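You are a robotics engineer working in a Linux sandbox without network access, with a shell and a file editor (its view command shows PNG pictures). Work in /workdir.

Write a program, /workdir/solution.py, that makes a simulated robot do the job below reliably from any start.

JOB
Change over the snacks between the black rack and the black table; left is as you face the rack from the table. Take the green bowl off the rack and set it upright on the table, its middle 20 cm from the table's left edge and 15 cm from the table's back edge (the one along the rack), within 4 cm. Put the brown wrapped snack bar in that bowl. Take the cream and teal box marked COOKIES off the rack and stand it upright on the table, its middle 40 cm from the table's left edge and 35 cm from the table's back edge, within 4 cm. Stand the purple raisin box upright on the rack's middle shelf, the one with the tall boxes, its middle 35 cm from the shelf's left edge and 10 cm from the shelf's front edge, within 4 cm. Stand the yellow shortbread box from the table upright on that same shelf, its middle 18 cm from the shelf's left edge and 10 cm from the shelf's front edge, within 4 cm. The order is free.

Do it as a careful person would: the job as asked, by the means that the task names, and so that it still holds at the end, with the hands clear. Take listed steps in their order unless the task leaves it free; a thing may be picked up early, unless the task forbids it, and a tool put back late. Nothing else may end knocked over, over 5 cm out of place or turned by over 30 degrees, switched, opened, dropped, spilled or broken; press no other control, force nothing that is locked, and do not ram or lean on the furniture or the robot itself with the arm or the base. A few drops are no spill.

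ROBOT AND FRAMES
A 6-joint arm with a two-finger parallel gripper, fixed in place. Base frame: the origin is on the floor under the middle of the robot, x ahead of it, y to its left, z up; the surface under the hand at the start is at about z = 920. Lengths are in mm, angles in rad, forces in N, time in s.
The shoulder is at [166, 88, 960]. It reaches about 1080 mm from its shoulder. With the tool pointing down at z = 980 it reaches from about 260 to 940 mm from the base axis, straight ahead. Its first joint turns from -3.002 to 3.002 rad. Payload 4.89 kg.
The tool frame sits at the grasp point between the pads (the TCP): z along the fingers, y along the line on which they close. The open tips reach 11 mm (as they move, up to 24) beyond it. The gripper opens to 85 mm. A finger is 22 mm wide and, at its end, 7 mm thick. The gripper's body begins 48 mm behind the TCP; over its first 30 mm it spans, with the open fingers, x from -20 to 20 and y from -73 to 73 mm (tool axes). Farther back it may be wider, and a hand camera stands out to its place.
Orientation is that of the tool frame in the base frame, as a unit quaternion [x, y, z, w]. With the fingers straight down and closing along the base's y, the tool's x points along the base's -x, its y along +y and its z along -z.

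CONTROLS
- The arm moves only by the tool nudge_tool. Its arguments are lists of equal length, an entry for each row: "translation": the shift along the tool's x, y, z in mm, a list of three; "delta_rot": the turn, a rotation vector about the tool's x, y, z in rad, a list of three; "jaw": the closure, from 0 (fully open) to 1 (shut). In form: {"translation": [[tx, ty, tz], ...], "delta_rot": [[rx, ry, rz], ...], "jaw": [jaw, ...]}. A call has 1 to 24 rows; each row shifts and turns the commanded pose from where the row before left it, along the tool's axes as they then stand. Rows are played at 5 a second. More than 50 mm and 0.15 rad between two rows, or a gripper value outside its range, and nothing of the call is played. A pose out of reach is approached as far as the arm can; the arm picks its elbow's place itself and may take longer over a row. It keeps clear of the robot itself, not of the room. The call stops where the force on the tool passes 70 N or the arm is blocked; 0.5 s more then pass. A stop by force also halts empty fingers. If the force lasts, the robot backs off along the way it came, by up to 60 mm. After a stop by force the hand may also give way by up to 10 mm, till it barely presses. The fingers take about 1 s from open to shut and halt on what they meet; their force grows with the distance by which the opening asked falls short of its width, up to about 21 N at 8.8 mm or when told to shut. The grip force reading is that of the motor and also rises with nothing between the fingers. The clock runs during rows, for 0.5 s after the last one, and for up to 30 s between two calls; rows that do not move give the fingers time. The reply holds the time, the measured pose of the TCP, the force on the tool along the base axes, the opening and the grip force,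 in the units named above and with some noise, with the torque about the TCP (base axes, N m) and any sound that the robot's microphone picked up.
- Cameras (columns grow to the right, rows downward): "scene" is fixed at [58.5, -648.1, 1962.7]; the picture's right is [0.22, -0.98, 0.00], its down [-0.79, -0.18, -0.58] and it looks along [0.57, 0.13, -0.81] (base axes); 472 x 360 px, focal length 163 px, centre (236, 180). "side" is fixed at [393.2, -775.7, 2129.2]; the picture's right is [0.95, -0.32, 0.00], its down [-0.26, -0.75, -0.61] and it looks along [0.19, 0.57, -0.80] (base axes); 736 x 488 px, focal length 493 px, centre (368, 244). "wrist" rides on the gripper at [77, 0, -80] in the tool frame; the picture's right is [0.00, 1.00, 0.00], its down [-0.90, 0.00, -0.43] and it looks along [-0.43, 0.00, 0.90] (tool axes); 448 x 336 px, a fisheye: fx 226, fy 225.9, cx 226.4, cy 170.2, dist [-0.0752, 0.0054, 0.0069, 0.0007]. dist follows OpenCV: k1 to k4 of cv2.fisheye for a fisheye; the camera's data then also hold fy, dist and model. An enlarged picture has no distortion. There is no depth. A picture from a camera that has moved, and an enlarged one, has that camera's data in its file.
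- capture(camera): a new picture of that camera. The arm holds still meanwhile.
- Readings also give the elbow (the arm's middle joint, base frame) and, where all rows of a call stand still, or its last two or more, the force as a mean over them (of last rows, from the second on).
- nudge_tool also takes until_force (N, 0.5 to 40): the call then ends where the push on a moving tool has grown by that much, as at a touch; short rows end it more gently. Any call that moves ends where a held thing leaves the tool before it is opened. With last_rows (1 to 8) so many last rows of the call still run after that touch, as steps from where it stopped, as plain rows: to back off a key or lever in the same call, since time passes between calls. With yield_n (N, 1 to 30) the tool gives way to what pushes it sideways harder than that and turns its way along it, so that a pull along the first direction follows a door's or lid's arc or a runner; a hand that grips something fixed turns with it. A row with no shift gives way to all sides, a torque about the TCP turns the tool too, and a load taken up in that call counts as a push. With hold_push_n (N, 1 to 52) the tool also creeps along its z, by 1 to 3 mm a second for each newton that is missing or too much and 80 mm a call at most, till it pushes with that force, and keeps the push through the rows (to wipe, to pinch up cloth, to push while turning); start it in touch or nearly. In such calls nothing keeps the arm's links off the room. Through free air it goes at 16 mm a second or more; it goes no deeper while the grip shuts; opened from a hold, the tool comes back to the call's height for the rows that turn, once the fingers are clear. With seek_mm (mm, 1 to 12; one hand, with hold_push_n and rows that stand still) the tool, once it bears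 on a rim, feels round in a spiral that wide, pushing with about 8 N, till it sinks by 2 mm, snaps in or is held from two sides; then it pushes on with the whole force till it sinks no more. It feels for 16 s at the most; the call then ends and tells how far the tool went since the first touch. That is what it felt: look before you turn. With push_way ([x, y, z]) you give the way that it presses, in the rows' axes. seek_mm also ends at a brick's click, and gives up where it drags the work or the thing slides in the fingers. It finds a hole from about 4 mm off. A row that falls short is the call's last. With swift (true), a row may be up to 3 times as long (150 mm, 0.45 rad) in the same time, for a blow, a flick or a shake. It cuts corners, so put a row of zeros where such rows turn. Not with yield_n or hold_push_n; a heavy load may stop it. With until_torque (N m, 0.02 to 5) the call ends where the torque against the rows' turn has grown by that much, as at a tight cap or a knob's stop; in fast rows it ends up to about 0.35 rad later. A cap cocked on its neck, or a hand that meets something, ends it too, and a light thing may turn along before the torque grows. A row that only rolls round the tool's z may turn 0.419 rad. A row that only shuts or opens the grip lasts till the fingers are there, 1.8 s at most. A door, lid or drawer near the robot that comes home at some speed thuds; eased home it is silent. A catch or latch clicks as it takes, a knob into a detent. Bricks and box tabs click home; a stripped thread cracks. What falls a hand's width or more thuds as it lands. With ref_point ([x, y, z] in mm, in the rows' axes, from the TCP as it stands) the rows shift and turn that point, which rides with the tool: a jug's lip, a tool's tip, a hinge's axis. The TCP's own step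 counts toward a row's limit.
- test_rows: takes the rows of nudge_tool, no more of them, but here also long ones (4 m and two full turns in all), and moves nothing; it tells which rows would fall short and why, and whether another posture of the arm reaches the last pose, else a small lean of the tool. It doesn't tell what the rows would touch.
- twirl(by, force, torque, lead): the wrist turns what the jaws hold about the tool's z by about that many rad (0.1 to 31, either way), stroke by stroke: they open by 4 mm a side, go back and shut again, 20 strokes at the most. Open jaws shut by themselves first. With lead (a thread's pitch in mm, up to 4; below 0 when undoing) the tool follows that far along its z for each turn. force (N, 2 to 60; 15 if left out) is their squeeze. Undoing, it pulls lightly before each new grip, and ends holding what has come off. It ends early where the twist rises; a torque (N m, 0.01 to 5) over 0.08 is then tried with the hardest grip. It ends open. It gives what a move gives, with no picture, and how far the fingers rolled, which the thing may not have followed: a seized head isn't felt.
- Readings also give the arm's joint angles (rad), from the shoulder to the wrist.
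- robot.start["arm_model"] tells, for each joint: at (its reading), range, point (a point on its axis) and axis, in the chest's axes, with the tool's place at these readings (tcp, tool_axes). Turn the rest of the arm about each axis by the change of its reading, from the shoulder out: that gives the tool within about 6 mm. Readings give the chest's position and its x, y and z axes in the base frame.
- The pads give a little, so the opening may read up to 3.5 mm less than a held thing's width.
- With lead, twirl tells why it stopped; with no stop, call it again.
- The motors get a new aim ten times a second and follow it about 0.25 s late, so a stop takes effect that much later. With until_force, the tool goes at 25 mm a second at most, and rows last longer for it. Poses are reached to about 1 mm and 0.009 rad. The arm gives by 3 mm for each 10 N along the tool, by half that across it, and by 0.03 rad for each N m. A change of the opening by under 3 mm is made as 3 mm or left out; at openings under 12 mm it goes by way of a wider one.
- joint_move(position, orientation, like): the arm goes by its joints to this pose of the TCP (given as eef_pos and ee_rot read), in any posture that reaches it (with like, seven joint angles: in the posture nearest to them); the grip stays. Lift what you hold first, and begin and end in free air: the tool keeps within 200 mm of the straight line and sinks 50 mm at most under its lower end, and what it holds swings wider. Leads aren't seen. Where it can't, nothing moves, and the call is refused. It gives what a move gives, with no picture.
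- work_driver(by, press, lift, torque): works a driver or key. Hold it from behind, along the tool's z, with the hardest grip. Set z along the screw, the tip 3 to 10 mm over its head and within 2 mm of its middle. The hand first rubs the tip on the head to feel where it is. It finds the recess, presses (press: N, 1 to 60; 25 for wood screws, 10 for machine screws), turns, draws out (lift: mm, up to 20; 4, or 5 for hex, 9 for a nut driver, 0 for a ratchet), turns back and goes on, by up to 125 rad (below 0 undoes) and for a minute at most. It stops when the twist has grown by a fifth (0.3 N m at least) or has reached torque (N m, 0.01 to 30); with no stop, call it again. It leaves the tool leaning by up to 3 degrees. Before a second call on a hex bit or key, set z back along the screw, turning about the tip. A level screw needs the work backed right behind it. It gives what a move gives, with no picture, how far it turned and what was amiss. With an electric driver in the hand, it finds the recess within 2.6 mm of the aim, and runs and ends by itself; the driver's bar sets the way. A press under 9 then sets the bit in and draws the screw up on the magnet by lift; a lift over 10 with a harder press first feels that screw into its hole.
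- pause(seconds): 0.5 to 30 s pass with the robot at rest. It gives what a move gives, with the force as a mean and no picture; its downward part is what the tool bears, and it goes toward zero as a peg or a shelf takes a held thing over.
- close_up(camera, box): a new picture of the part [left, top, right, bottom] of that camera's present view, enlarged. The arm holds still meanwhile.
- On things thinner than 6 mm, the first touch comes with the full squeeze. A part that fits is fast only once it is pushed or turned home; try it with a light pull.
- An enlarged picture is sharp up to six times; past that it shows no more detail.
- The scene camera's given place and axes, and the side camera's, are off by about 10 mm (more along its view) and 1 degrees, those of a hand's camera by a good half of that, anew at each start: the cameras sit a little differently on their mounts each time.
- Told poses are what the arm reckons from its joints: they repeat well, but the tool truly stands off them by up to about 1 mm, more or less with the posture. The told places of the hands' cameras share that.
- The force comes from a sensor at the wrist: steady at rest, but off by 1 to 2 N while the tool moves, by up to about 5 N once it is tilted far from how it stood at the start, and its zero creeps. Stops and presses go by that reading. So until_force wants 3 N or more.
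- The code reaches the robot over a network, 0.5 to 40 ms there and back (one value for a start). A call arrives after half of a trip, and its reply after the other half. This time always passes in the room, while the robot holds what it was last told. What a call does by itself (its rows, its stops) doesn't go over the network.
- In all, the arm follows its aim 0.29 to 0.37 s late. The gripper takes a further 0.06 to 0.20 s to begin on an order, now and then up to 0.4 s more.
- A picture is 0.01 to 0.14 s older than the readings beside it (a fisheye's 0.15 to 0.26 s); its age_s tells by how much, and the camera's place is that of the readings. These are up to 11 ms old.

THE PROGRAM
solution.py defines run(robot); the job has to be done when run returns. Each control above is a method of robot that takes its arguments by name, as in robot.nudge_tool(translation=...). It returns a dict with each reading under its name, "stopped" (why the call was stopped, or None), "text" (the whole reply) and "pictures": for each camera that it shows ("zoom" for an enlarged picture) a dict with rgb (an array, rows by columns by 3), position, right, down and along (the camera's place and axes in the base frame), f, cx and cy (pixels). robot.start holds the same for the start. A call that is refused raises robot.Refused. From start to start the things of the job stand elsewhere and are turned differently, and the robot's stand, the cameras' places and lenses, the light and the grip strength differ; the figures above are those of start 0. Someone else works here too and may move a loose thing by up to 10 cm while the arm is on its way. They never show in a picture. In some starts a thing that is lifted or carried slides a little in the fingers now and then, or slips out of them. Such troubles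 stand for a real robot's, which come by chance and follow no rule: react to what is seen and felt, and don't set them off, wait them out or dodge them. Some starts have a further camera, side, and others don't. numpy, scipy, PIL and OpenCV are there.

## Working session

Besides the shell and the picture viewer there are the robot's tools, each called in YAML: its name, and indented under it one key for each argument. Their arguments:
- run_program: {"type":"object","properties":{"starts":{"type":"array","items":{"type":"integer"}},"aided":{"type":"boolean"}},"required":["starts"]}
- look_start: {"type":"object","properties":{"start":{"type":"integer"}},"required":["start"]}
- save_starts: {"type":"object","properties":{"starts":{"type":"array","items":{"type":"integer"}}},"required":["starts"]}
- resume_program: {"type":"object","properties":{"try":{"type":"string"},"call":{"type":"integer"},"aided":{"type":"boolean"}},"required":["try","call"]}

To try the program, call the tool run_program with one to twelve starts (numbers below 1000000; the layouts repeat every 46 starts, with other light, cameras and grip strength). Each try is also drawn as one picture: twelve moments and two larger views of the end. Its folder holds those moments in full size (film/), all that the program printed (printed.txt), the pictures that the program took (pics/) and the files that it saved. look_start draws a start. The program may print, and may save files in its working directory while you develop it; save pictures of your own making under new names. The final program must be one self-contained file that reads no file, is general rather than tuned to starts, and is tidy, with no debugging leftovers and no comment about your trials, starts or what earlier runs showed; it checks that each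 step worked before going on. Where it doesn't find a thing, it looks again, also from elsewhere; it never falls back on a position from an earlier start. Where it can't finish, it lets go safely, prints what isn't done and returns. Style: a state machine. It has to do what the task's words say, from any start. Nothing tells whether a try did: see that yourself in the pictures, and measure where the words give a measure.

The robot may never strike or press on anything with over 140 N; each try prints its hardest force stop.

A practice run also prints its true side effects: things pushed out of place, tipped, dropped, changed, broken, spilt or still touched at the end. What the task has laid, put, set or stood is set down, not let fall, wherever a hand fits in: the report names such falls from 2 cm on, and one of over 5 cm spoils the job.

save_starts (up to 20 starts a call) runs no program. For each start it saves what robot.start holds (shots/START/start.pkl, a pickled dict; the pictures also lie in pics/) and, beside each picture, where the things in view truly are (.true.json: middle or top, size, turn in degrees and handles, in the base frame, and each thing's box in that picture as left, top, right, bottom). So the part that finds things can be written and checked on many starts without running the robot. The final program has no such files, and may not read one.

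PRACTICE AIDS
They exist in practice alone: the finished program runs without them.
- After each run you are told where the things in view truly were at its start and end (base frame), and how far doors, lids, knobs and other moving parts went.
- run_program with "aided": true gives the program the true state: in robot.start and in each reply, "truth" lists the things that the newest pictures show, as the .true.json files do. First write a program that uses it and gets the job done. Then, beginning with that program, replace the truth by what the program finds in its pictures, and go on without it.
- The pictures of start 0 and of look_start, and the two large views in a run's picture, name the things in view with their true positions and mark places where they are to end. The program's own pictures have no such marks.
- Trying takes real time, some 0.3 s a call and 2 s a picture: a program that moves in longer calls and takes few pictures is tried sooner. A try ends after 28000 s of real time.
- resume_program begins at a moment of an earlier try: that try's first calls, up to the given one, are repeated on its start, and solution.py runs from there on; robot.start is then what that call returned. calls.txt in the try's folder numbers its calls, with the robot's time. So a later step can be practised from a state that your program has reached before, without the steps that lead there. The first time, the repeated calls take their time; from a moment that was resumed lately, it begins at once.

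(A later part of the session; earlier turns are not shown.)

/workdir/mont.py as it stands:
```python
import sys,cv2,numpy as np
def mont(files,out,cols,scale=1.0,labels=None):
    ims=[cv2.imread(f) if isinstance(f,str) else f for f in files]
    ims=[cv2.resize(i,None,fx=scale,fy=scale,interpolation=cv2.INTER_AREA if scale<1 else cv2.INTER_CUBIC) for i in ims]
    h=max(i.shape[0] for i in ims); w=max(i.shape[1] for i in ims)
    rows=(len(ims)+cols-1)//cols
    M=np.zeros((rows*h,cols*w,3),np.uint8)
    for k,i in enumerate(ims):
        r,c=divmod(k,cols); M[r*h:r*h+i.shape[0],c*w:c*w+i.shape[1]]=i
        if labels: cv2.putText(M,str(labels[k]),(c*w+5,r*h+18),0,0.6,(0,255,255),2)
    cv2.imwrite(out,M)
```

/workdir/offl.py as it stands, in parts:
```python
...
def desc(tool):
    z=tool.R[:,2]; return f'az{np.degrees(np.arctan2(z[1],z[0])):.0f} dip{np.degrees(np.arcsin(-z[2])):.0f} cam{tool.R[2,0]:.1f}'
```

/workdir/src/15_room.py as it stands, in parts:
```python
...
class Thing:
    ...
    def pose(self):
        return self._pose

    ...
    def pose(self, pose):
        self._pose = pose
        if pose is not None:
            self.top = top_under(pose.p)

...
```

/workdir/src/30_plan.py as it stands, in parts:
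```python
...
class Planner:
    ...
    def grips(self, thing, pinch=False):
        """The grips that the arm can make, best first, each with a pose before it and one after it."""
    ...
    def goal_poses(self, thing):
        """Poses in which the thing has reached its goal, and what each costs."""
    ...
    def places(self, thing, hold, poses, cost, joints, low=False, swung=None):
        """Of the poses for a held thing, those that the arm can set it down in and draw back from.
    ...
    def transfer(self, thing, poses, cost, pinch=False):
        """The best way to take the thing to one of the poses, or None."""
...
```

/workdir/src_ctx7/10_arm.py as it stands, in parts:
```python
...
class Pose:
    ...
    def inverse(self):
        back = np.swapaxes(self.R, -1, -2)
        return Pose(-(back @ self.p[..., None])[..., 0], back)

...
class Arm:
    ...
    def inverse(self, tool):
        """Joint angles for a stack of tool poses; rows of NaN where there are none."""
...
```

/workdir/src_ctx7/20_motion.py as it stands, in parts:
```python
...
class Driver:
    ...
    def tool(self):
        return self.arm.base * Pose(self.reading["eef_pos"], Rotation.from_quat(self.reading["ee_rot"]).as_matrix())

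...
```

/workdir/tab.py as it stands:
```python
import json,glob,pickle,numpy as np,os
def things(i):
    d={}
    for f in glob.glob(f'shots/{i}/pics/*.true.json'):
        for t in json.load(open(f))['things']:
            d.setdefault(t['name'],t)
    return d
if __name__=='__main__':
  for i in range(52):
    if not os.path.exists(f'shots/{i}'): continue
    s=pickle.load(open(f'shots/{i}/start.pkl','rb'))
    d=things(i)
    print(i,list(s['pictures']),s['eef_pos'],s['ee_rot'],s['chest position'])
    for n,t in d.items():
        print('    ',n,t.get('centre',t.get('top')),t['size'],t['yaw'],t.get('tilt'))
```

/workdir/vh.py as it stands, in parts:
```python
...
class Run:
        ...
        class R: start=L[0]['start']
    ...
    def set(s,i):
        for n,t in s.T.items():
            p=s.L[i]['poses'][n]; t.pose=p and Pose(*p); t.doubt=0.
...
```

```bash
cd /workdir; ls runs/054_start231 runs/054_start231/film; cat runs/054_start231/notes.txt | cut -c1-220; tail -5 runs/054_start231/printed.txt
```

```text
runs/054_start231:
calls.txt
film
film.png
log.pkl
notes.txt
pics
printed.txt
solution.py

runs/054_start231/film:
00_0s.png
01_48s.png
02_73s.png
03_121s.png
04_176s.png
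05_226s.png
06_318s.png
07_399s.png
08_554s.png
09_762s.png
10_848s.png
11_992s.png
[26] tune 5 fit 0.92 mount [0. 0. 0. 0. 0. 0.] roomerr None
[54] tune 8 fit 0.99 mount [-1.8 -5.9  1.6 -1.3 -0.1  1.3] roomerr None
[78] tune 11 fit 0.98 mount [-1.8 -5.7  2.1 -1.2 -0.1  1.4] roomerr None
[78]   search 10 green bowl 3 merit 1.82 [ 321.  268. 1290.] yaw 0 tilt 0 err None
[78]   search 10 cookie box 3 merit 1.79 [ 483.  196. 1327.] yaw 121 tilt 0 err None
[78]   search 10 shortbread box 8 merit 1.81 [ 553. -182.  958.] yaw 87 tilt 0 err None
[78]   search 10 raisin box 8 merit 1.63 [ 248. -287.  988.] yaw 33 tilt 0 err None
[78]   search 10 snack bar 8 merit 2.13 [ 434. -124.  930.] yaw 34 tilt 0 err None
[101] tune 13 fit 0.99 mount [-1.6 -5.4  2.5 -1.2 -0.2  1.5] roomerr None
[101]   search 12 green bowl 2 merit 1.80 [ 321.  267. 1290.] yaw 0 tilt 0 err None
[101] PLAN green bowl az90 dip42 cam-0.0 cost30 lowFalse to [ 200. -150.  944.]
[108]   follow 13 green bowl same err None
[112]    ask 0.0 5.3 37.1
[112] took 5.3 37.1 give 0.29
[130] down dz 18.1 [-0.  -0.2 -1.8] 5.3 36.5
[130]   down green bowl dz 18
[150] tune 16 fit 0.99 mount [-1.4 -5.5  2.7 -1.1 -0.2  1.5] roomerr None
[150]   search 15 green bowl 2 merit 2.10 [ 192. -151.  944.] yaw 110 tilt 0 err None
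[164]   search 17 cookie box 2 merit 1.80 [ 482.  195. 1327.] yaw 121 tilt 0 err None
[164] PLAN cookie box az83 dip20 cam0.9 cost44 lowTrue to [ 300.  135. 1327.]
[172]   follow 18 cookie box same err None
[178]    ask 39.3 39.3 0.5
[179]    ask 31.0 33.7 14.7
[179] took 33.7 14.7 give 0.29
[192] down dz -0.9 [ 1.  -2.5 -2.4] 33.3 14.6
[227]   search 20 cookie box 2 merit 1.94 [ 299.  132. 1327.] yaw 71 tilt 0 err None
[227] PLAN cookie box az71 dip12 cam1.0 cost24 lowFalse to [ 400. -350.  982.]
[236]   follow 21 cookie box same err None
[242]    ask 39.3 39.9 0.2
[243]    ask 31.0 33.7 13.7
[243] took 33.7 13.7 give 0.29
[247]    inhand 22 lift cooki dc 4 [0. 1. 3.] tilt 1
[269]    inhand 23 carry cooki dc 3 [-0.  1.  2.] tilt 1
[275]    inhand 24 carry cooki dc 4 [-0.  1.  3.] tilt 1
[282] down dz 1.1 [ 1.2 -2.9 -1.7] 33.7 14.5
[302]   search 26 cookie box 2 merit 2.06 [ 400. -350.  982.] yaw 110 tilt 0 err None
[318]   search 28 shortbread box 2 merit 2.12 [ 551. -182.  958.] yaw 86 tilt 0 err None
[318] PLAN shortbread box az94 dip30 cam0.9 cost27 lowFalse to [  99.  139. 1302.]
[325]   PLAY approach None [ 551.1 -300.8  999.1] aim [ 552.9 -304.1  992.5] ([-1.83, 0.85, 0.9, 1.21, 0.61, 0.97], "-0.28, -0.19]\nopening: 85.5\ngrasp_force: 0.2\njoint angles: [-1.827, 0.85, 0.0, 0.904, 1.206, 0.607, 
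[326]   follow 29 shortbread box [-41. -82.   0.] err None
[329]   PLAY approach None [ 533.4 -265.  1038.1] aim [ 533.5 -262.7 1046.4] ([-1.7, 0.79, 0.78, 1.28, 0.96, 0.69], " [0.09, -0.19, 0.04]\nopening: 85.1\ngrasp_force: 0.1\njoint angles: [-1.7, 0.789, 0.0, 0.785, 1.281, 0
[346]   search 31 shortbread box 2 merit 2.23 [ 511. -256.  958.] yaw 86 tilt 0 err None
[360]   search 33 shortbread box 2 merit 2.01 [ 510. -256.  958.] yaw 86 tilt 0 err None
[372]   search 35 raisin box 2 merit 1.80 [ 248. -286.  988.] yaw 33 tilt 0 err None
[390]   search 37 green bowl 2 merit 2.14 [ 189. -151.  944.] yaw 110 tilt 0 err None
[406]   search 39 snack bar 2 merit 2.07 [ 434. -124.  930.] yaw 34 tilt 0 err None
[406] PLAN snack bar az34 dip90 cam-0.0 cost2 lowFalse to [ 182. -155.  964.]
[411]   follow 40 snack bar same err None
[416]    ask 38.2 38.0 0.0
[418]    ask 30.8 33.7 10.6
[418] took 33.7 10.6 give 0.29
[425]   follow 41 green bowl same err None
[432] down dz -8.1 [-0.3 -0.3 -0.4] 33.7 9.2
[454]   search 43 green bowl 2 merit 1.65 [ 195. -149.  944.] yaw 110 tilt 0 err None
[466]   search 45 shortbread box 2 merit 2.05 [ 510. -256.  958.] yaw 86 tilt 0 err None
[481]   search 47 raisin box 2 merit 1.77 [ 246. -287.  988.] yaw 33 tilt 0 err None
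[481] PLAN shortbread box az-94 dip75 cam-0.3 cost16 lowFalse to [ 520. -510.  958.]
[490]   follow 48 shortbread box same err None
[495]    ask 47.3 46.9 0.5
[498]    ask 39.0 41.2 10.2
[498] took 41.2 10.2 give 0.29
[501]    inhand 49 lift short dc 4 [-0.  2.  3.] tilt 1
[505]    inhand 50 carry short dc 4 [-0.  1.  3.] tilt 1
[511]    inhand 51 carry short dc 3 [2. 0. 2.] tilt 0
[536]   search 53 shortbread box 2 merit 2.11 [ 522. -511.  958.] yaw -1 tilt 0 err None
[546]   search 55 shortbread box 2 merit 2.04 [ 520. -510.  958.] yaw 0 tilt 0 err None
[546]   way_up 55 shortbread box 2 1.0 tilt 0
[546]   way_up 55 shortbread box 2 1.0 tilt 0
[546]   way_up 55 shortbread box 2 1.0 tilt 0
[546]   way_up 55 shortbread box 2 1.0 tilt 0
[566]   search 57 raisin box 2 merit 1.85 [ 247. -287.  988.] yaw 32 tilt 0 err None
[566] PLAN shortbread box az180 dip75 cam-0.3 cost16 lowFalse to [ 520. -510.  958.]
[575]   follow 58 shortbread box same err None
[581]    ask 47.3 47.9 0.8
[582]    ask 39.0 41.2 10.6
[582] took 41.2 10.6 give 0.29
[586]    inhand 59 lift short dc 4 [ 2. -0.  2.] tilt 1
[589]    inhand 60 carry short dc 4 [ 2. -1.  3.] tilt 0
[597] down dz 0.3 [ 0.1 -0.4 -0.3] 41.2 10.5
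[619]   search 62 shortbread box 2 merit 2.01 [ 519. -510.  958.] yaw -0 tilt 0 err None
[634]   search 64 raisin box 2 merit 2.01 [ 247. -287.  988.] yaw 33 tilt 0 err None
[634] PLAN shortbread box az180 dip75 cam-0.3 cost16 lowFalse to [ 520. -510.  958.]
[652]   follow 65 shortbread box same err None
[658]    ask 47.3 47.2 0.3
[660]    ask 39.0 41.2 10.4
[660] took 41.2 10.4 give 0.29
[663]    inhand 66 lift short dc 4 [3. 0. 2.] tilt 1
[667]    inhand 67 carry short dc 4 [3. 0. 2.] tilt 0
[674] down dz -0.2 [-0.  -0.4 -0.7] 41.2 10.4
[696]   search 69 shortbread box 2 merit 2.00 [ 521. -510.  958.] yaw 0 tilt 0 err None
[712]   search 71 raisin box 2 merit 2.01 [ 247. -287.  988.] yaw 33 tilt 0 err None
[712] PLAN shortbread box az180 dip75 cam-0.3 cost16 lowFalse to [ 520. -510.  958.]
[728]   follow 72 shortbread box same err None
[734]    ask 47.3 47.2 0.0
[736]    ask 39.0 41.6 10.8
[736] took 41.6 10.8 give 0.29
[739]    inhand 73 lift short dc 4 [ 3. -0.  3.] tilt 1
[743]    inhand 74 carry short dc 4 [3. 0. 3.] tilt 1
[750] down dz 0.9 [ 0.5 -0.6 -2. ] 41.2 9.8
[772]   search 76 shortbread box 2 merit 2.00 [ 520. -510.  958.] yaw -0 tilt 0 err None
[788]   search 78 raisin box 2 merit 2.02 [ 247. -287.  988.] yaw 33 tilt 0 err None
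[788] PLAN raisin box az-147 dip70 cam-0.3 cost11 lowFalse to [ 440. -150.  988.]
[804]   follow 79 raisin box same err None
[810]    ask 38.3 39.3 0.2
[812]    ask 30.0 33.3 17.9
[814]    ask 39.7 39.9 0.0
[815]    ask 31.4 34.0 10.0
[815] took 34.0 10.0 give 0.29
[819]    inhand 80 lift raisi dc 3 [-0.  1.  1.] tilt 1
[831]    inhand 81 carry raisi dc 25 [-6.  0. 13.] tilt 8
[834]    inhand 82 carry raisi dc 3 [ 1. -1. -1.] tilt 7
[843] down dz -3.5 [-0.  -0.2 -2.8] 34.0 10.4
[863]   search 84 raisin box 2 merit 2.05 [ 427. -157.  988.] yaw 21 tilt 0 err None
[874]   search 86 shortbread box 2 merit 2.07 [ 523. -510.  958.] yaw 0 tilt 0 err None
[874] PLAN raisin box az21 dip27 cam-0.9 cost10 lowFalse to [ 269.  139. 1332.]
[888]   follow 87 raisin box same err None
[894]    ask 38.3 38.9 0.1
[895]    ask 30.0 32.3 11.2
[895] took 32.3 11.2 give 0.29
[898]    inhand 88 lift raisi dc 18 [ 8. -0. 10.] tilt 4
[904]    inhand 89 carry raisi dc 7 [0. 1. 4.] tilt 2
[911]    inhand 90 carry raisi dc 9 [ 1. -0. -5.] tilt 6
[917] down dz -3.2 [ 1.4 -1.9 -3.1] 32.3 11.7
[944]   search 92 raisin box 2 merit 1.73 [ 270.  127. 1332.] yaw 79 tilt 0 err None
[959]   search 94 shortbread box 2 merit 2.00 [ 521. -510.  958.] yaw -1 tilt 0 err None
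[980]   search 96 green bowl 2 merit 1.59 [ 193. -149.  944.] yaw 110 tilt 0 err None
[992]   search 98 cookie box 2 merit 2.11 [ 400. -349.  982.] yaw 110 tilt 0 err None
The raisin box has shifted in the fingers.
   inhand 88 lift raisi dc 18 [ 8. -0. 10.] tilt 4
The raisin box has shifted in the fingers.
Not done: shortbread box
t 992 real 892 pics 99 room None
```

View /workdir/runs/054_start231/film.png

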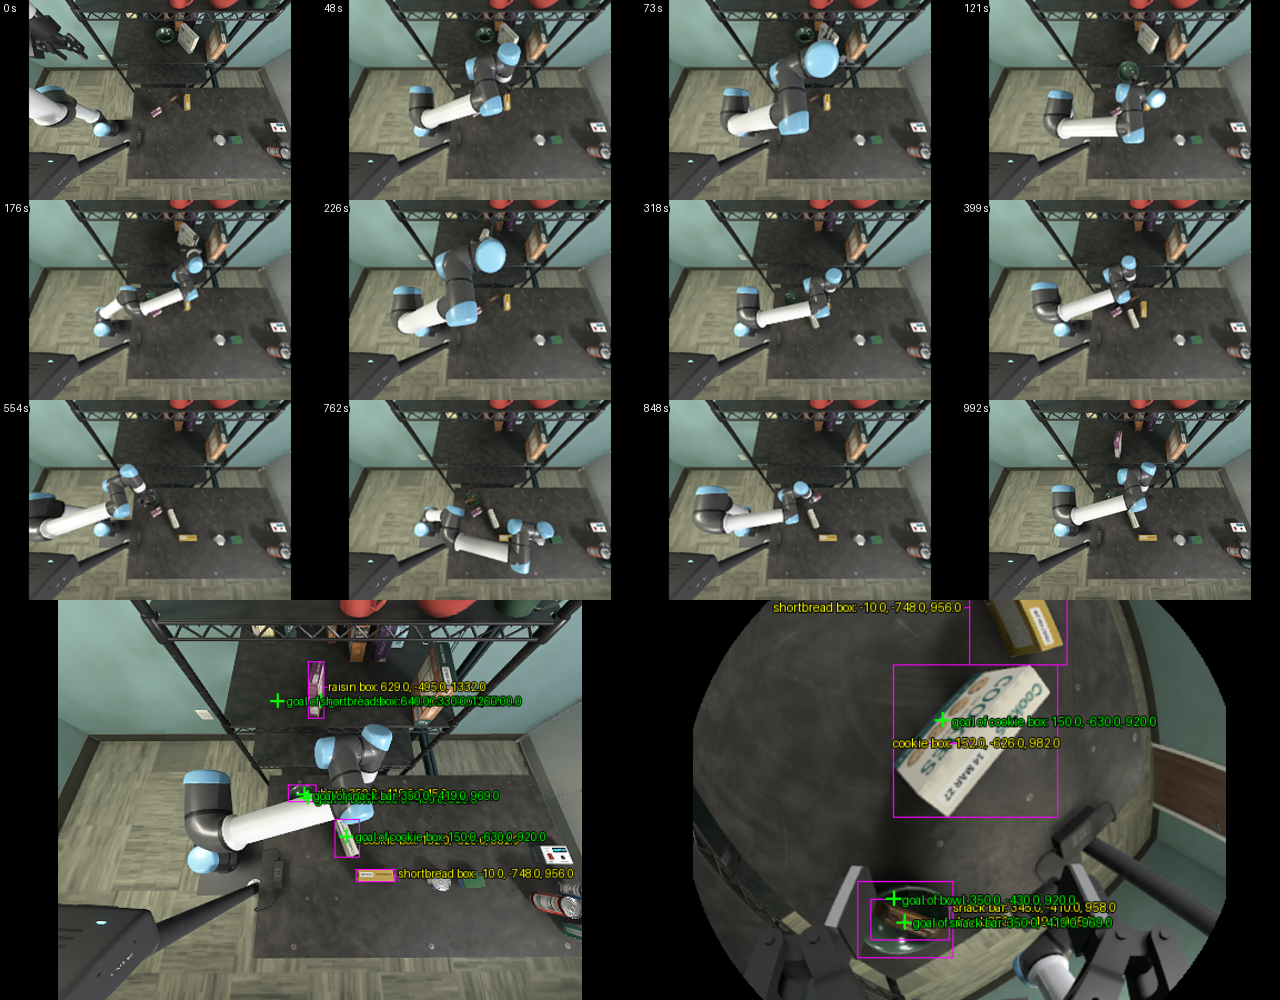

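```bash
cd /workdir; cat offl.py; cat p6.py; cat vh.py | head -50
```

```text
import glob,pickle,time,sys
def load_src(upto='99'):
    return ''.join(open(f).read() for f in sorted(glob.glob('/workdir/src/*.py')) if f.split('/')[-1][:2]<=upto)
exec(compile(load_src(),'all','exec'))
from tab import things as _things
np.set_printoptions(suppress=True,precision=2,linewidth=170)
TN={'green bowl':'bowl'}
def true_room(i):
    T=_things(i%46)['black table']; return Pose(vec(*T['top'][:2],0),about_z(rad(T['yaw'])))*Pose([-737.2,414.5,0])
class FakeRobot:
    def __init__(s,i): s.start=pickle.load(open(f'/workdir/shots/{i}/start.pkl','rb'))
def setup(i):
    d=Driver(FakeRobot(i%46)); base=true_room(i).inverse(); d.arm.stand_in(base); th=job_things(); tr=_things(i%46)
    for t in th: r=tr[TN.get(t.name,t.name)]; t.pose=base*Pose(r['centre'],about_z(rad(r['yaw'])))
    return d,th,Planner(d,th)
def setq(d,q):
    d.reading=dict(d.reading); d.reading['joint angles']=np.insert(q,2,0)
def desc(tool):
    z=tool.R[:,2]; return f'az{np.degrees(np.arctan2(z[1],z[0])):.0f} dip{np.degrees(np.arcsin(-z[2])):.0f} cam{tool.R[2,0]:.1f}'
from offl import *
def mkjob(i):
    j=Job(FakeRobot(i%46)); base=true_room(i).inverse(); j.arm.stand_in(base); tr=offl_things(i%46)
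    for t in j.things: r=tr[TN.get(t.name,t.name)]; t.pose=base*Pose(r['centre'],about_z(rad(r['yaw'])))
    j.update=lambda *a: None
    q=FOLDED.copy(); q[0]=max(-j.arm.base.yaw-.2,-1.3); setq(j.driver,q); return j
from tab import things as offl_things
def play(j,hook=None):
    s=''; t0=time.time()
    for n in range(14):
        if j.choose().__name__!='approach': break
        t,p=j.thing,j.plan
        if hook and hook(j): s+=f' <{t.name[:3]} moved>'; continue
        if p.grip is None:
            k=p.stroke; sg=np.sign(np.cross(k.tool.p-t.pose.p,k.pull)[2]); piv=t.pose.p+unit((t.pose.p-k.tool.p)*[1,1,0])*30
            t.pose=Pose(piv+unit(k.pull)*10,about_z(sg*rad(28)))*t.pose.shifted(-piv); setq(j.driver,j.arm.inverse(k.before.shifted(k.pull))[0])
            s+=f' [STROKE {k.cost:.0f} {desc(k.tool)} h{k.tool.p[2]-SHELF_Z:.0f}]'; continue
        sk=np.degrees(wrap(np.arctan2(p.grip.tool.R[1,1],p.grip.tool.R[0,1])-t.pose.yaw-np.pi/2,np.pi))
        x=(f' sk{sk:.0f}' if 'bowl' not in t.name and abs(sk)>1 else '')+f' d{np.degrees(np.arcsin(-p.grip.tool.R[2,2])):.0f}' +(f' h{p.place.above.p[2]-p.place.tool.p[2]:.0f}' if p.place.pose.p[2]>1200 else '')+(f' D{t.pose.p[2]+t.size[2]/2-p.grip.tool.p[2]:.0f}' if 'box' in t.name else '')
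        t.pose=p.place.pose; setq(j.driver,j.arm.inverse(p.place.after)[0])
        tag='PINCH' if p.low else '' if j.is_done(t) else 'PARK'
        s+=f" [{t.name[:3]}{tag} {p.cost:.0f}{x}]"
    und=[t.name for t in j.things if not j.is_done(t)]
    return s+(f' STUCK {und}' if und else '')+f' {time.time()-t0:.0f}s'
if __name__=='__main__':
    for i in eval(sys.argv[1]): print(f'{i}:'+play(mkjob(i)),flush=True)
"""vision harness on logged runs"""
from offl import *
import os,re
RUNS=sorted(d.split('/')[1] for d in glob.glob('runs/*/notes.txt') if int(d.split('/')[1][:3])>=25)
class Run:
    def __init__(s,name):
        s.name=name; s.L=L=pickle.load(open(f'runs/{name}/log.pkl','rb'))
        g=os.environ.get('GAIN')
        if g:
            lv=np.median(np.concatenate([l['pic']['rgb'][20:170,100:350].reshape(-1,3) for l in L[5:8]]),0); g=np.array(eval(g),float)/lv
            for p in [L[0]['start']['pictures']['wrist']]+[l['pic'] for l in L[1:]]: p['rgb']=np.clip(p['rgb']*g,0,255).astype(np.uint8)
        class R: start=L[0]['start']
        s.j=j=Job(R); s.E=E=j.eyes; p,R_,mount=L[0]['final']; base=Pose(p,R_)
        s.V=[E.first_views[0]]+[View(l['pic'],l['reading']['opening']) for l in L[1:]]
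        E.mount=mount; E.first_views=s.V[:16]; E.tuned_with=99; j.arm.stand_in(base)
        for v in s.V: v.camera=base*v.told*mount_error(mount)
        tones=np.concatenate([top_tones(v,TABLE_Z) for v in E.first_views]); E.cast=np.median(tones-tones[:,1:2],0)
        s.base=base; s.T={t.name:t for t in j.things}
        s.searches=[(int(m[1]),m[2],int(m[3])) for m in re.finditer(r'^\[\d+\]\s+search (\d+) (\w+ \w+) (\d+) merit',open(f'runs/{name}/notes.txt').read(),re.M)]
        s.aided=L[0]['base'] is not None
    def truth(s,i,name):
        t=s.L[i]['alltruth'].get(TN.get(name,name))
        if t is None: return None
        p=s.base*Pose(t['centre'],about_z(rad(t['yaw']))); th=s.T[name]
        return p
    def set(s,i):
        for n,t in s.T.items():
            p=s.L[i]['poses'][n]; t.pose=p and Pose(*p); t.doubt=0.
    def views(s,i,n): return s.V[:8] if n==8 else s.V[i-n+1:i+1]
def level(p,t): return abs(p.p[2]-t.size[2]/2-top_under(p.p))<4
```

```bash
cd /workdir; cat src/10_arm.py
```

```text
# ----------------------------------------------------------------------------
# Small geometry
# ----------------------------------------------------------------------------
UP = np.array([0.0, 0.0, 1.0])
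rad = np.radians


def vec(*values):
    return np.array(values, float)


def unit(v):
    return v / (np.linalg.norm(v, axis=-1, keepdims=True) + 1e-12)


def wrap(angle, period=2 * np.pi):
    return (angle + period / 2) % period - period / 2


def heading(angle):
    angle = np.asarray(angle, float)
    return np.stack([np.cos(angle), np.sin(angle), 0 * angle], -1)


def rotation(rotvec):
    return Rotation.from_rotvec(rotvec).as_matrix()


def rotvec(matrix):
    return Rotation.from_matrix(matrix).as_rotvec()


def about_z(angle):
    return rotation(np.multiply.outer(angle, UP))


def grid(*axes):
    """Every combination of the given values, one array for each axis."""
    return [a.ravel() for a in np.meshgrid(*[np.asarray(a, float) for a in axes], indexing="ij")]


def aim(azimuth, dip, roll):
    """Tool axes for fingers that point along an azimuth, dipped under the horizon.

    The camera hangs under the hand at roll 0 and rides on top of it at roll pi.
    """
    azimuth, dip, roll = np.broadcast_arrays(azimuth, dip, roll)
    ahead = heading(azimuth)
    z = ahead * np.cos(dip)[..., None] - UP * np.sin(dip)[..., None]
    under = -ahead * np.sin(dip)[..., None] - UP * np.cos(dip)[..., None]
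    x = under * np.cos(roll)[..., None] + np.cross(z, under) * np.sin(roll)[..., None]
    return np.stack([x, np.cross(z, x), z], -1)


class Pose:
    """A place p and axes R; both may be stacks of them."""

    def __init__(self, p, R=np.eye(3)):
        self.p, self.R = np.asarray(p, float), np.asarray(R, float)

    def __mul__(self, other):
        return Pose(self.p + (self.R @ other.p[..., None])[..., 0], self.R @ other.R)

    def __getitem__(self, index):
        return Pose(self.p[index], self.R[index])

    def inverse(self):
        back = np.swapaxes(self.R, -1, -2)
        return Pose(-(back @ self.p[..., None])[..., 0], back)

    def apply(self, points):
        return points @ np.swapaxes(self.R, -1, -2) + self.p[..., None, :]

    def shifted(self, offset):
        return Pose(self.p + offset, self.R)

    def backed(self, distance):
        return Pose(self.p - self.R[..., 2] * np.asarray(distance, float)[..., None], self.R)

    def towards(self, other, share):
        share = np.asarray(share, float)[..., None]
        turn = rotation(share * rotvec(other.R @ self.R.T))
        return Pose(self.p + share * (other.p - self.p), turn @ self.R)

    @property
    def yaw(self):
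        return np.arctan2(self.R[..., 1, 0], self.R[..., 0, 0])

    @property
    def tilt(self):
        return np.arccos(np.clip(self.R[..., 2, 2], -1, 1))


class Block:
    """A box that the robot keeps out of."""

    def __init__(self, pose, size):
        self.pose, self.half = pose, np.asarray(size, float) / 2

    @staticmethod
    def spanning(*ranges):
        ranges = np.array(ranges, float)
        return Block(Pose(ranges.mean(1)), ranges[:, 1] - ranges[:, 0])

    def beyond(self, local):
        return np.abs(local) - self.half

    def distance(self, points):
        out = self.beyond((points - self.pose.p) @ self.pose.R)
        deepest = np.maximum(np.maximum(out[..., 0], out[..., 1]), out[..., 2])
        np.maximum(out, 0, out=out)
        return np.sqrt(np.einsum("...i,...i", out, out)) + np.minimum(deepest, 0)

    def crosses(self, eye, points):
        """True for the points that the block hides from an eye."""
        start, way = (eye - self.pose.p) @ self.pose.R, (points - eye) @ self.pose.R + 1e-9
        one, other = (-self.half - start) / way, (self.half - start) / way
        enter, leave = np.minimum(one, other).max(-1), np.maximum(one, other).min(-1)
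        return (enter < leave) & (enter > 0) & (enter < 1 - 4 / np.linalg.norm(way, axis=-1))


class Drum(Block):
    """An upright cylinder that the robot keeps out of."""

    def beyond(self, local):
        out = np.abs(local) - self.half
        out[..., 0], out[..., 1] = np.hypot(local[..., 0], local[..., 1]) - self.half[0], -1e3
        return out


# ----------------------------------------------------------------------------
# The arm: kinematics, and its shape as balls (x, y, z, radius)
# ----------------------------------------------------------------------------
UPPER_ARM, FOREARM, SIDE_STEP, WRIST_LINK, HAND_LENGTH = 425.0, 392.0, 134.0, 100.0, 242.0
FULL_OPENING = 85.0
FOLDED = vec(0, -0.7, 1.65, 1.05, np.pi / 2, 0)
CAMERA_ON_HAND = Pose([77, 0, -80], np.array([[0, 1, 0], [-0.902, 0, -0.431], [-0.431, 0, 0.902]]).T)


def tip_reach(opening):
    """How far the finger tips stand beyond the TCP."""
    return np.interp(opening, [0, 20, 40, 60, 85], [24.5, 24.5, 23, 19.5, 11])


def hand_balls(opening):
    """The gripper with its camera in the tool frame."""
    tip, half = tip_reach(opening), opening / 2
    elbow = np.interp(opening, [0, 40, 85], [55, 59, 65])
    balls = [(0, 0, -112, 40), (0, 0, -132, 40), (0, 0, -158, 42), (0, 0, -185, 41), (0, 0, -212, 41),
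             (-43, 0, -94, 20), (-43, 0, -112, 20), (82, 0, -100, 22), (55, 0, -112, 12), (0, 0, -86, 30)]
    for side in (-1, 1):
        balls += [(x, side * y, -58, 10) for x in (-10, 10) for y in (6, 18)]
        balls += [(x, side * (half + 4), tip - 4, 4) for x in (-7, 7)]
        balls += [(x, side * (half + 7), tip - z, 7) for x in (-4, 4) for z in (14, 26)]
        balls += [(0, side * (half + 12), tip - 44, 14), (0, side * (half + 19), tip - 54, 14),
                  (0, side * (half + 19 + elbow) / 2, (tip - 54 - 88) / 2, 14), (0, side * elbow, -88, 14),
                  (0, side * 34, -76, 19)]
    return np.array(balls, float)


class Arm:
    def __init__(self, start):
        model = start["arm_model"]
        self.low, self.high = np.delete(np.array(model["range"], float), 2, axis=0).T
        self.pivot_on_base = vec(*start["chest position"]) + model["point"][0]
        self.stuck_at = []
        self.stand_in(Pose(np.zeros(3)))

    def stand_in(self, base):
        """From now on work in the frame in which the robot's base has this pose."""
        self.base = base
        self.pivot = base.apply(self.pivot_on_base[None])[0]
        self.own_blocks = [Block(base * Pose([-62, -178, 1120]), [62, 62, 660]),
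                           Block(base * Pose([-55, -172, 1530]), [160, 160, 170]),
                           Block(base * Pose([20, -50, 500]), [300, 360, 620])]

    def links(self, q):
        q = np.atleast_2d(q)
        out, left = heading(q[:, 0] + self.base.yaw), heading(q[:, 0] + self.base.yaw + np.pi / 2)

        def leaning(angle):
            return out * np.sin(angle)[:, None] + UP * np.cos(angle)[:, None]

        elbow = self.pivot + UPPER_ARM * leaning(q[:, 1])
        wrist = elbow + FOREARM * leaning(q[:, 1] + q[:, 2])
        pitch = q[:, 1] + q[:, 2] - q[:, 3]
        link = leaning(pitch + np.pi / 2)
        z = -leaning(pitch) * np.sin(q[:, 4:5]) + left * np.cos(q[:, 4:5])
        x = -link * np.cos(q[:, 5:]) - np.cross(z, link) * np.sin(q[:, 5:])
        tcp = wrist + SIDE_STEP * left + WRIST_LINK * link + HAND_LENGTH * z
        return left, elbow, wrist, link, Pose(tcp, np.stack([x, np.cross(z, x), z], -1))

    def forward(self, q):
        tool = self.links(q)[-1]
        return tool if np.ndim(q) == 2 else tool[0]

    def inverse(self, tool):
        """Joint angles for a stack of tool poses; rows of NaN where there are none."""
        p, R = np.reshape(tool.p, (-1, 3)), np.reshape(tool.R, (-1, 3, 3))
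        x, z = R[..., 0], R[..., 2]
        centre = p - HAND_LENGTH * z - self.pivot
        with np.errstate(invalid="ignore", divide="ignore"):
            turn = np.arctan2(centre[:, 1], centre[:, 0]) - np.arcsin(SIDE_STEP / np.hypot(*centre.T[:2]))
            out, left = heading(turn), heading(turn + np.pi / 2)
            q5 = np.arccos(np.clip((z * left).sum(1), -1, 1))
            pitch = np.arctan2(-(z * out).sum(1), -z[:, 2])
            link = out * np.cos(pitch)[:, None] - UP * np.sin(pitch)[:, None]
            wrist = centre - WRIST_LINK * link
            far, high = (wrist * out).sum(1), wrist[:, 2]
            q3 = np.arccos((far ** 2 + high ** 2 - UPPER_ARM ** 2 - FOREARM ** 2) / (2 * UPPER_ARM * FOREARM))
            q2 = np.arctan2(far, high) - np.arctan2(FOREARM * np.sin(q3), UPPER_ARM + FOREARM * np.cos(q3))
            middle = (self.low[3] + self.high[3]) / 2
            q4 = wrap(q2 + q3 - pitch - middle) + middle
            q6 = np.arctan2(-(x * np.cross(z, link)).sum(1), -(x * link).sum(1))
            q = np.stack([wrap(turn - self.base.yaw), q2, q3, q4, q5, q6], 1)
            q[~self.within_range(q)] = np.nan
        return q

    def within_range(self, q):
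        """True where the joints are off their stops and the arm is neither singular nor folded on to itself."""
        inside = ((q > self.low + 0.04) & (q < self.high - 0.04)).all(1)
        wrist_out = (UPPER_ARM * np.sin(q[:, 1]) + FOREARM * np.sin(q[:, 1] + q[:, 2])
                     + WRIST_LINK * np.cos(q[:, 1] + q[:, 2] - q[:, 3]))
        return inside & (q[:, 2] > 0.14) & (q[:, 2] < 2.72) & (np.abs(np.sin(q[:, 4])) > 0.25) & (wrist_out > 90)

    def clearance(self, q, opening, blocks, load=None, load_blocks=None):
        """The least gap between the robot (with the points of a load) and the blocks or itself."""
        q = np.atleast_2d(q)
        gaps = np.full(len(q), -np.inf)
        valid = np.flatnonzero(np.isfinite(q).all(1))
        for first in range(0, len(valid), 400):
            part = valid[first:first + 400]
            gaps[part] = self._clearance(q[part], opening, blocks, load, load_blocks)
        for posture in self.stuck_at:
            gaps = np.fmin(gaps, 0.1 * np.abs((q - posture) * JOINT_LEVERS).sum(1) - 10)
        return gaps

    def _clearance(self, q, opening, blocks, load, load_blocks):
        left, elbow, wrist, link, tool = self.links(q)
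        shoulder = np.broadcast_to(self.pivot, elbow.shape)
        centre = tool.p - HAND_LENGTH * tool.R[..., 2]
        rods = [(shoulder + 138 * left, elbow + 138 * left, 48, 9), (elbow + 14 * left, elbow + 210 * left, 66, 5),
                (elbow + 7 * left, wrist + 7 * left, 43, 11), (wrist - 22 * left, wrist + 100 * left, 43, 5),
                (centre - 123 * link, centre - 30 * link, 43, 4), (centre - 26 * tool.R[..., 2], centre, 43, 2)]
        centres = [a[:, None] + np.linspace(0, 1, n)[:, None] * (b - a)[:, None] for a, b, _, n in rods]
        radii = [np.full(n, float(radius)) for _, _, radius, n in rods]
        hand = hand_balls(opening)
        outer, outer_radii = tool.apply(hand[:, :3]), hand[:, 3]
        points, sizes = np.concatenate(centres + [outer], 1), np.concatenate(radii + [outer_radii])
        gap = least_gap(points, sizes, blocks + self.own_blocks)
        if TABLE in blocks:
            # The shoulder's cap keeps to its circle, so a smaller gap will do for it.
            gap = np.minimum(gap, 2.5 * (TABLE.distance(shoulder + 180 * left) - 60))
        if load is not None:
            carried = tool.apply(load)
            gap = np.minimum(gap, least_gap(carried, 0, (blocks if load_blocks is None else load_blocks)))
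            outer, outer_radii = np.concatenate([outer, carried], 1), np.concatenate([outer_radii, 0 * load[:, 0]])
        own = [(shoulder - 160 * UP, shoulder, 70), (shoulder, shoulder + 150 * left, 65)] + [r[:3] for r in rods[:3]]
        for a, b, radius in own:
            gap = np.minimum(gap, (distance_to_rod(outer, a, b) - outer_radii).min(1) - radius)
        for a, b, radius in own[:3]:
            gap = np.minimum(gap, distance_to_rod(np.concatenate(centres[3:], 1), a, b).min(1) - 43 - radius + 10)
        return gap


def least_gap(points, radii, blocks):
    """For each row of balls, the least gap to any block; gaps are told up to FAR_ENOUGH."""
    gap = np.full(len(points), FAR_ENOUGH)
    reach = np.max(radii) + FAR_ENOUGH
    low, high = points.min((0, 1)) - reach, points.max((0, 1)) + reach
    for block in blocks:
        extent = np.abs(block.pose.R) @ block.half
        if (block.pose.p + extent > low).all() and (block.pose.p - extent < high).all():
            gap = np.minimum(gap, (block.distance(points) - radii).min(1))
    return gap


def distance_to_rod(points, a, b):
    along, offset = (b - a)[:, None], points - a[:, None]
    share = np.clip((offset * along).sum(-1) / (along * along).sum(-1), 0, 1)
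    return np.linalg.norm(offset - share[..., None] * along, axis=-1)
```

```bash
cd /workdir; cat > p8.py <<'E'
from vh import *
r=Run('054_start231'); j=r.j; i=int(sys.argv[1]); r.set(i); j.driver.reading=dict(r.L[i]['reading'])
for t in j.things: print(t.name,t.pose.p,np.degrees(t.pose.yaw).round())
print('pivot',j.arm.pivot)
P=j.planner; t=j.things[2]; t0=time.time()
g=P.grips(t); print(len(g),time.time()-t0)
kinds=np.c_[g.tool.R[:,2],np.sign(g.hold.R[:,2,0])]
for k in np.sort(np.unique(np.round(kinds,2),axis=0,return_index=True)[1])[:60]:
    pl=P.places(t,g[k].hold,*P.goal_poses(t),j.arm.inverse(g[k].tool)[0])
    print(desc(g.tool[k]),'%.0f'%g.cost[k],g.hold.p[k],len(pl),pl.cost[:1])
p=P.transfer(t,*P.goal_poses(t)); print(p and p.cost,time.time()-t0)
E
python p8.py 57
```

```text
green bowl [ 195.4  -149.42  944.5 ] 110.0
cookie box [ 400.42 -350.39  982.  ] 110.0
shortbread box [ 520.  -510.   957.5] 0.0
raisin box [ 246.5  -286.83  987.5 ] 33.0
snack bar [ 195.4  -149.42  956.5 ] 30.0
pivot [-227.33 -440.43  960.  ]
30 0.3118577003479004
az180 dip75 cam-0.3 16 [ 4.53  0.   16.9 ] 0 []
az180 dip75 cam0.3 18 [-4.53  0.   16.9 ] 0 []
None 0.7004070281982422
```

```bash
cd /workdir; cat sl.py; grep -n -A45 "PLAN shortbread" runs/054_start235/notes.txt | cut -c1-200 | head -70; python sl.py 054_start235 '[27,28,29,32,33,35,37,39,42,45]' v/a.png 0.8 4
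```

```text
import sys,pickle
from mont import *
L=pickle.load(open(f'runs/{sys.argv[1]}/log.pkl','rb'))
ids=[i for i in eval(sys.argv[2]) if 0<i<len(L)]
mont([L[i]['pic']['rgb'][...,::-1].copy() for i in ids],sys.argv[3] if len(sys.argv)>3 else 'v/a.png',int(sys.argv[5]) if len(sys.argv)>5 else 5,float(sys.argv[4]) if len(sys.argv)>4 else 0.72,[f"{i} {L[i]['state']}" for i in ids])
30:[258] PLAN shortbread box az82 dip30 cam0.9 cost27 lowFalse to [  99.  139. 1302.]
31-[270]   follow 26 shortbread box same err None
32-[276]    ask 47.3 48.5 2.3
33-[278]    ask 37.6 41.1 11.1
34-[278] took 41.1 11.1 give 0.40
35-[282]    inhand 27 lift short dc 5 [-0. -1.  3.] tilt 1
36-[291]    inhand 28 carry short dc 144 [-74.  -1.   4.] tilt 53
37-[301]    inhand 29 lift short dc 2 [0. 0. 0.] tilt 53
38-[310]    inhand 30 lift short dc 5 [0. 0. 3.] tilt 54
39-[319]    inhand 31 carry short dc 14 [-1.  3.  8.] tilt 57
40-[324]    inhand 32 carry short dc 29 [-10.  -0.   2.] tilt 65
41-[328]    inhand 33 carry short dc 25 [ 5.  1. 12.] tilt 57
42-[331]    inhand 34 carry short dc 15 [  2.   1. -11.] tilt 54
43-[342]   rolled [113.  -1. 109.] left [49. -1. 88.] [-1.5 -2.1 -3.2] stopped in row 7: the force on the tool changed by
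44-[345]    inhand 35 set_down short dc 154 [-59.   1. -25.] tilt 64
45-[345] down dz 84.7 [-0.9 -2.3 -2.3] 41.7 9.8
46-[345]   down shortbread box dz 85
47-[349]    inhand 36 lift short dc 1 [-1. -0. -0.] tilt 64
48-[353]    inhand 37 carry short dc 20 [-8. -3.  6.] tilt 72
49-[356]    inhand 38 carry short dc 1 [ 0. -0. -0.] tilt 72
50-[367]   rolled [116.  42. 117.] left [ 66.  25. 102.] [-1.6 -1.1 -3.3] stopped in row 5: the force on the tool changed by
51-[370]    inhand 39 set_down short dc 152 [-65.   3.   2.] tilt 64
52-[370] down dz 101.7 [-1.7 -2.1 -1.4] 41.7 9.7
53-[370]   down shortbread box dz 102
54-[374]    inhand 40 lift short dc 3 [ 1.  0. -2.] tilt 64
55-[378]    inhand 41 carry short dc 3 [-1. -1.  2.] tilt 64
56-[388]   rolled [ 93.  36. 107.] left [ 66.  25. 102.] [-2.  -2.1 -2.2] stopped in row 4: the force on the tool changed by
57-[392]    inhand 42 set_down short dc 137 [-53.   2.   7.] tilt 59
58-[392] down dz 101.7 [-1.8 -1.5 -1.3] 41.7 9.6
59-[392]   down shortbread box dz 102
60-[396]    inhand 43 lift short dc 5 [-1.  0. -2.] tilt 61
61-[400]    inhand 44 carry short dc 11 [-4.  0.  0.] tilt 64
62-[413]   rolled [79. 29. 98.] left [-1.  0. 13.] [-2.3 -2.3  1.2] None
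63-[418]    inhand 45 set_down short dc 24 [ 7. -0.  3.] tilt 11
64-[418] down dz 11.8 [-1.9 -1.6 -3.3] 41.1 10.4
65-[442]   search 47 shortbread box 2 merit 2.12 [ 521. -508.  958.] yaw 20 tilt 0 err None
66:[442] PLAN shortbread box az28 dip30 cam0.9 cost27 lowFalse to [  99.  139. 1302.]
67-[456]   follow 48 shortbread box same err None
68-[462]    ask 47.3 47.9 0.9
69-[465]    ask 37.6 41.7 10.6
70-[465] took 41.7 10.6 give 0.40
71-[468]    inhand 49 lift short dc 4 [-0. -0.  2.] tilt 1
72-[478]    inhand 50 carry short dc 4 [ 1. -1.  2.] tilt 1
73-[482]    inhand 51 carry short dc 5 [1. 0. 3.] tilt 1
74-[488] down dz -0.2 [-0.1  0.4  0.9] 41.1 10.8
75-[504]   search 53 shortbread box 2 merit 2.04 [  98.  139. 1302.] yaw 90 tilt 0 err None
76-[522]   search 55 raisin box 2 merit 2.16 [ 206. -322.  988.] yaw -10 tilt 0 err None
77-[522] PLAN raisin box az-10 dip15 cam-1.0 cost7 lowFalse to [ 269.  139. 1332.]
78-[534]   follow 56 raisin box same err None
79-[540]    ask 38.3 38.8 0.2
80-[543]    ask 28.6 34.0 13.4
81-[543] took 34.0 13.4 give 0.40
82-[546]    inhand 57 lift raisi dc 5 [-1. -0.  0.] tilt 2
83-[555]    inhand 58 carry raisi dc 3 [-0.  0. -1.] tilt 1
84-[560]    inhand 59 carry raisi dc 2 [-1.  1. -1.] tilt 1
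85-[566] down dz -0.2 [-0.1 -0.4 -0.2] 34.0 13.8
86-[593]   search 61 raisin box 2 merit 1.94 [ 269.  138. 1332.] yaw 79 tilt 0 err None
87-[608]   search 63 green bowl 2 merit 2.10 [ 198. -144.  944.] yaw 100 tilt 0 err None
88-[624]   search 65 snack bar 2 merit 2.07 [ 394. -160.  930.] yaw 144 tilt 0 err None
89-[624] PLAN snack bar az144 dip90 cam-0.0 cost0 lowFalse to [ 192. -150.  964.]
90-[632]   follow 66 snack bar same err None
91-[638]    ask 38.2 38.4 0.1
92-[640]    ask 29.7 33.7 8.5
93-[640] took 33.7 8.5 give 0.40
94-[652]   follow 67 green bowl same err None
95-[658] down dz -5.6 [2.1 0.7 0.5] 33.7 8.2
96-[676]   search 69 green bowl 2 merit 1.61 [ 202. -141.  944.] yaw 100 tilt 0 err None
97-[693]   search 71 cookie box 2 merit 2.09 [ 398. -354.  982.] yaw 71 tilt 0 err None
98-[710]   search 73 shortbread box 2 merit 2.08 [  98.  139. 1302.] yaw 89 tilt 0 err None
99-[728]   search 75 raisin box 2 merit 2.09 [ 268.  137. 1332.] yaw 80 tilt 0 err None
```

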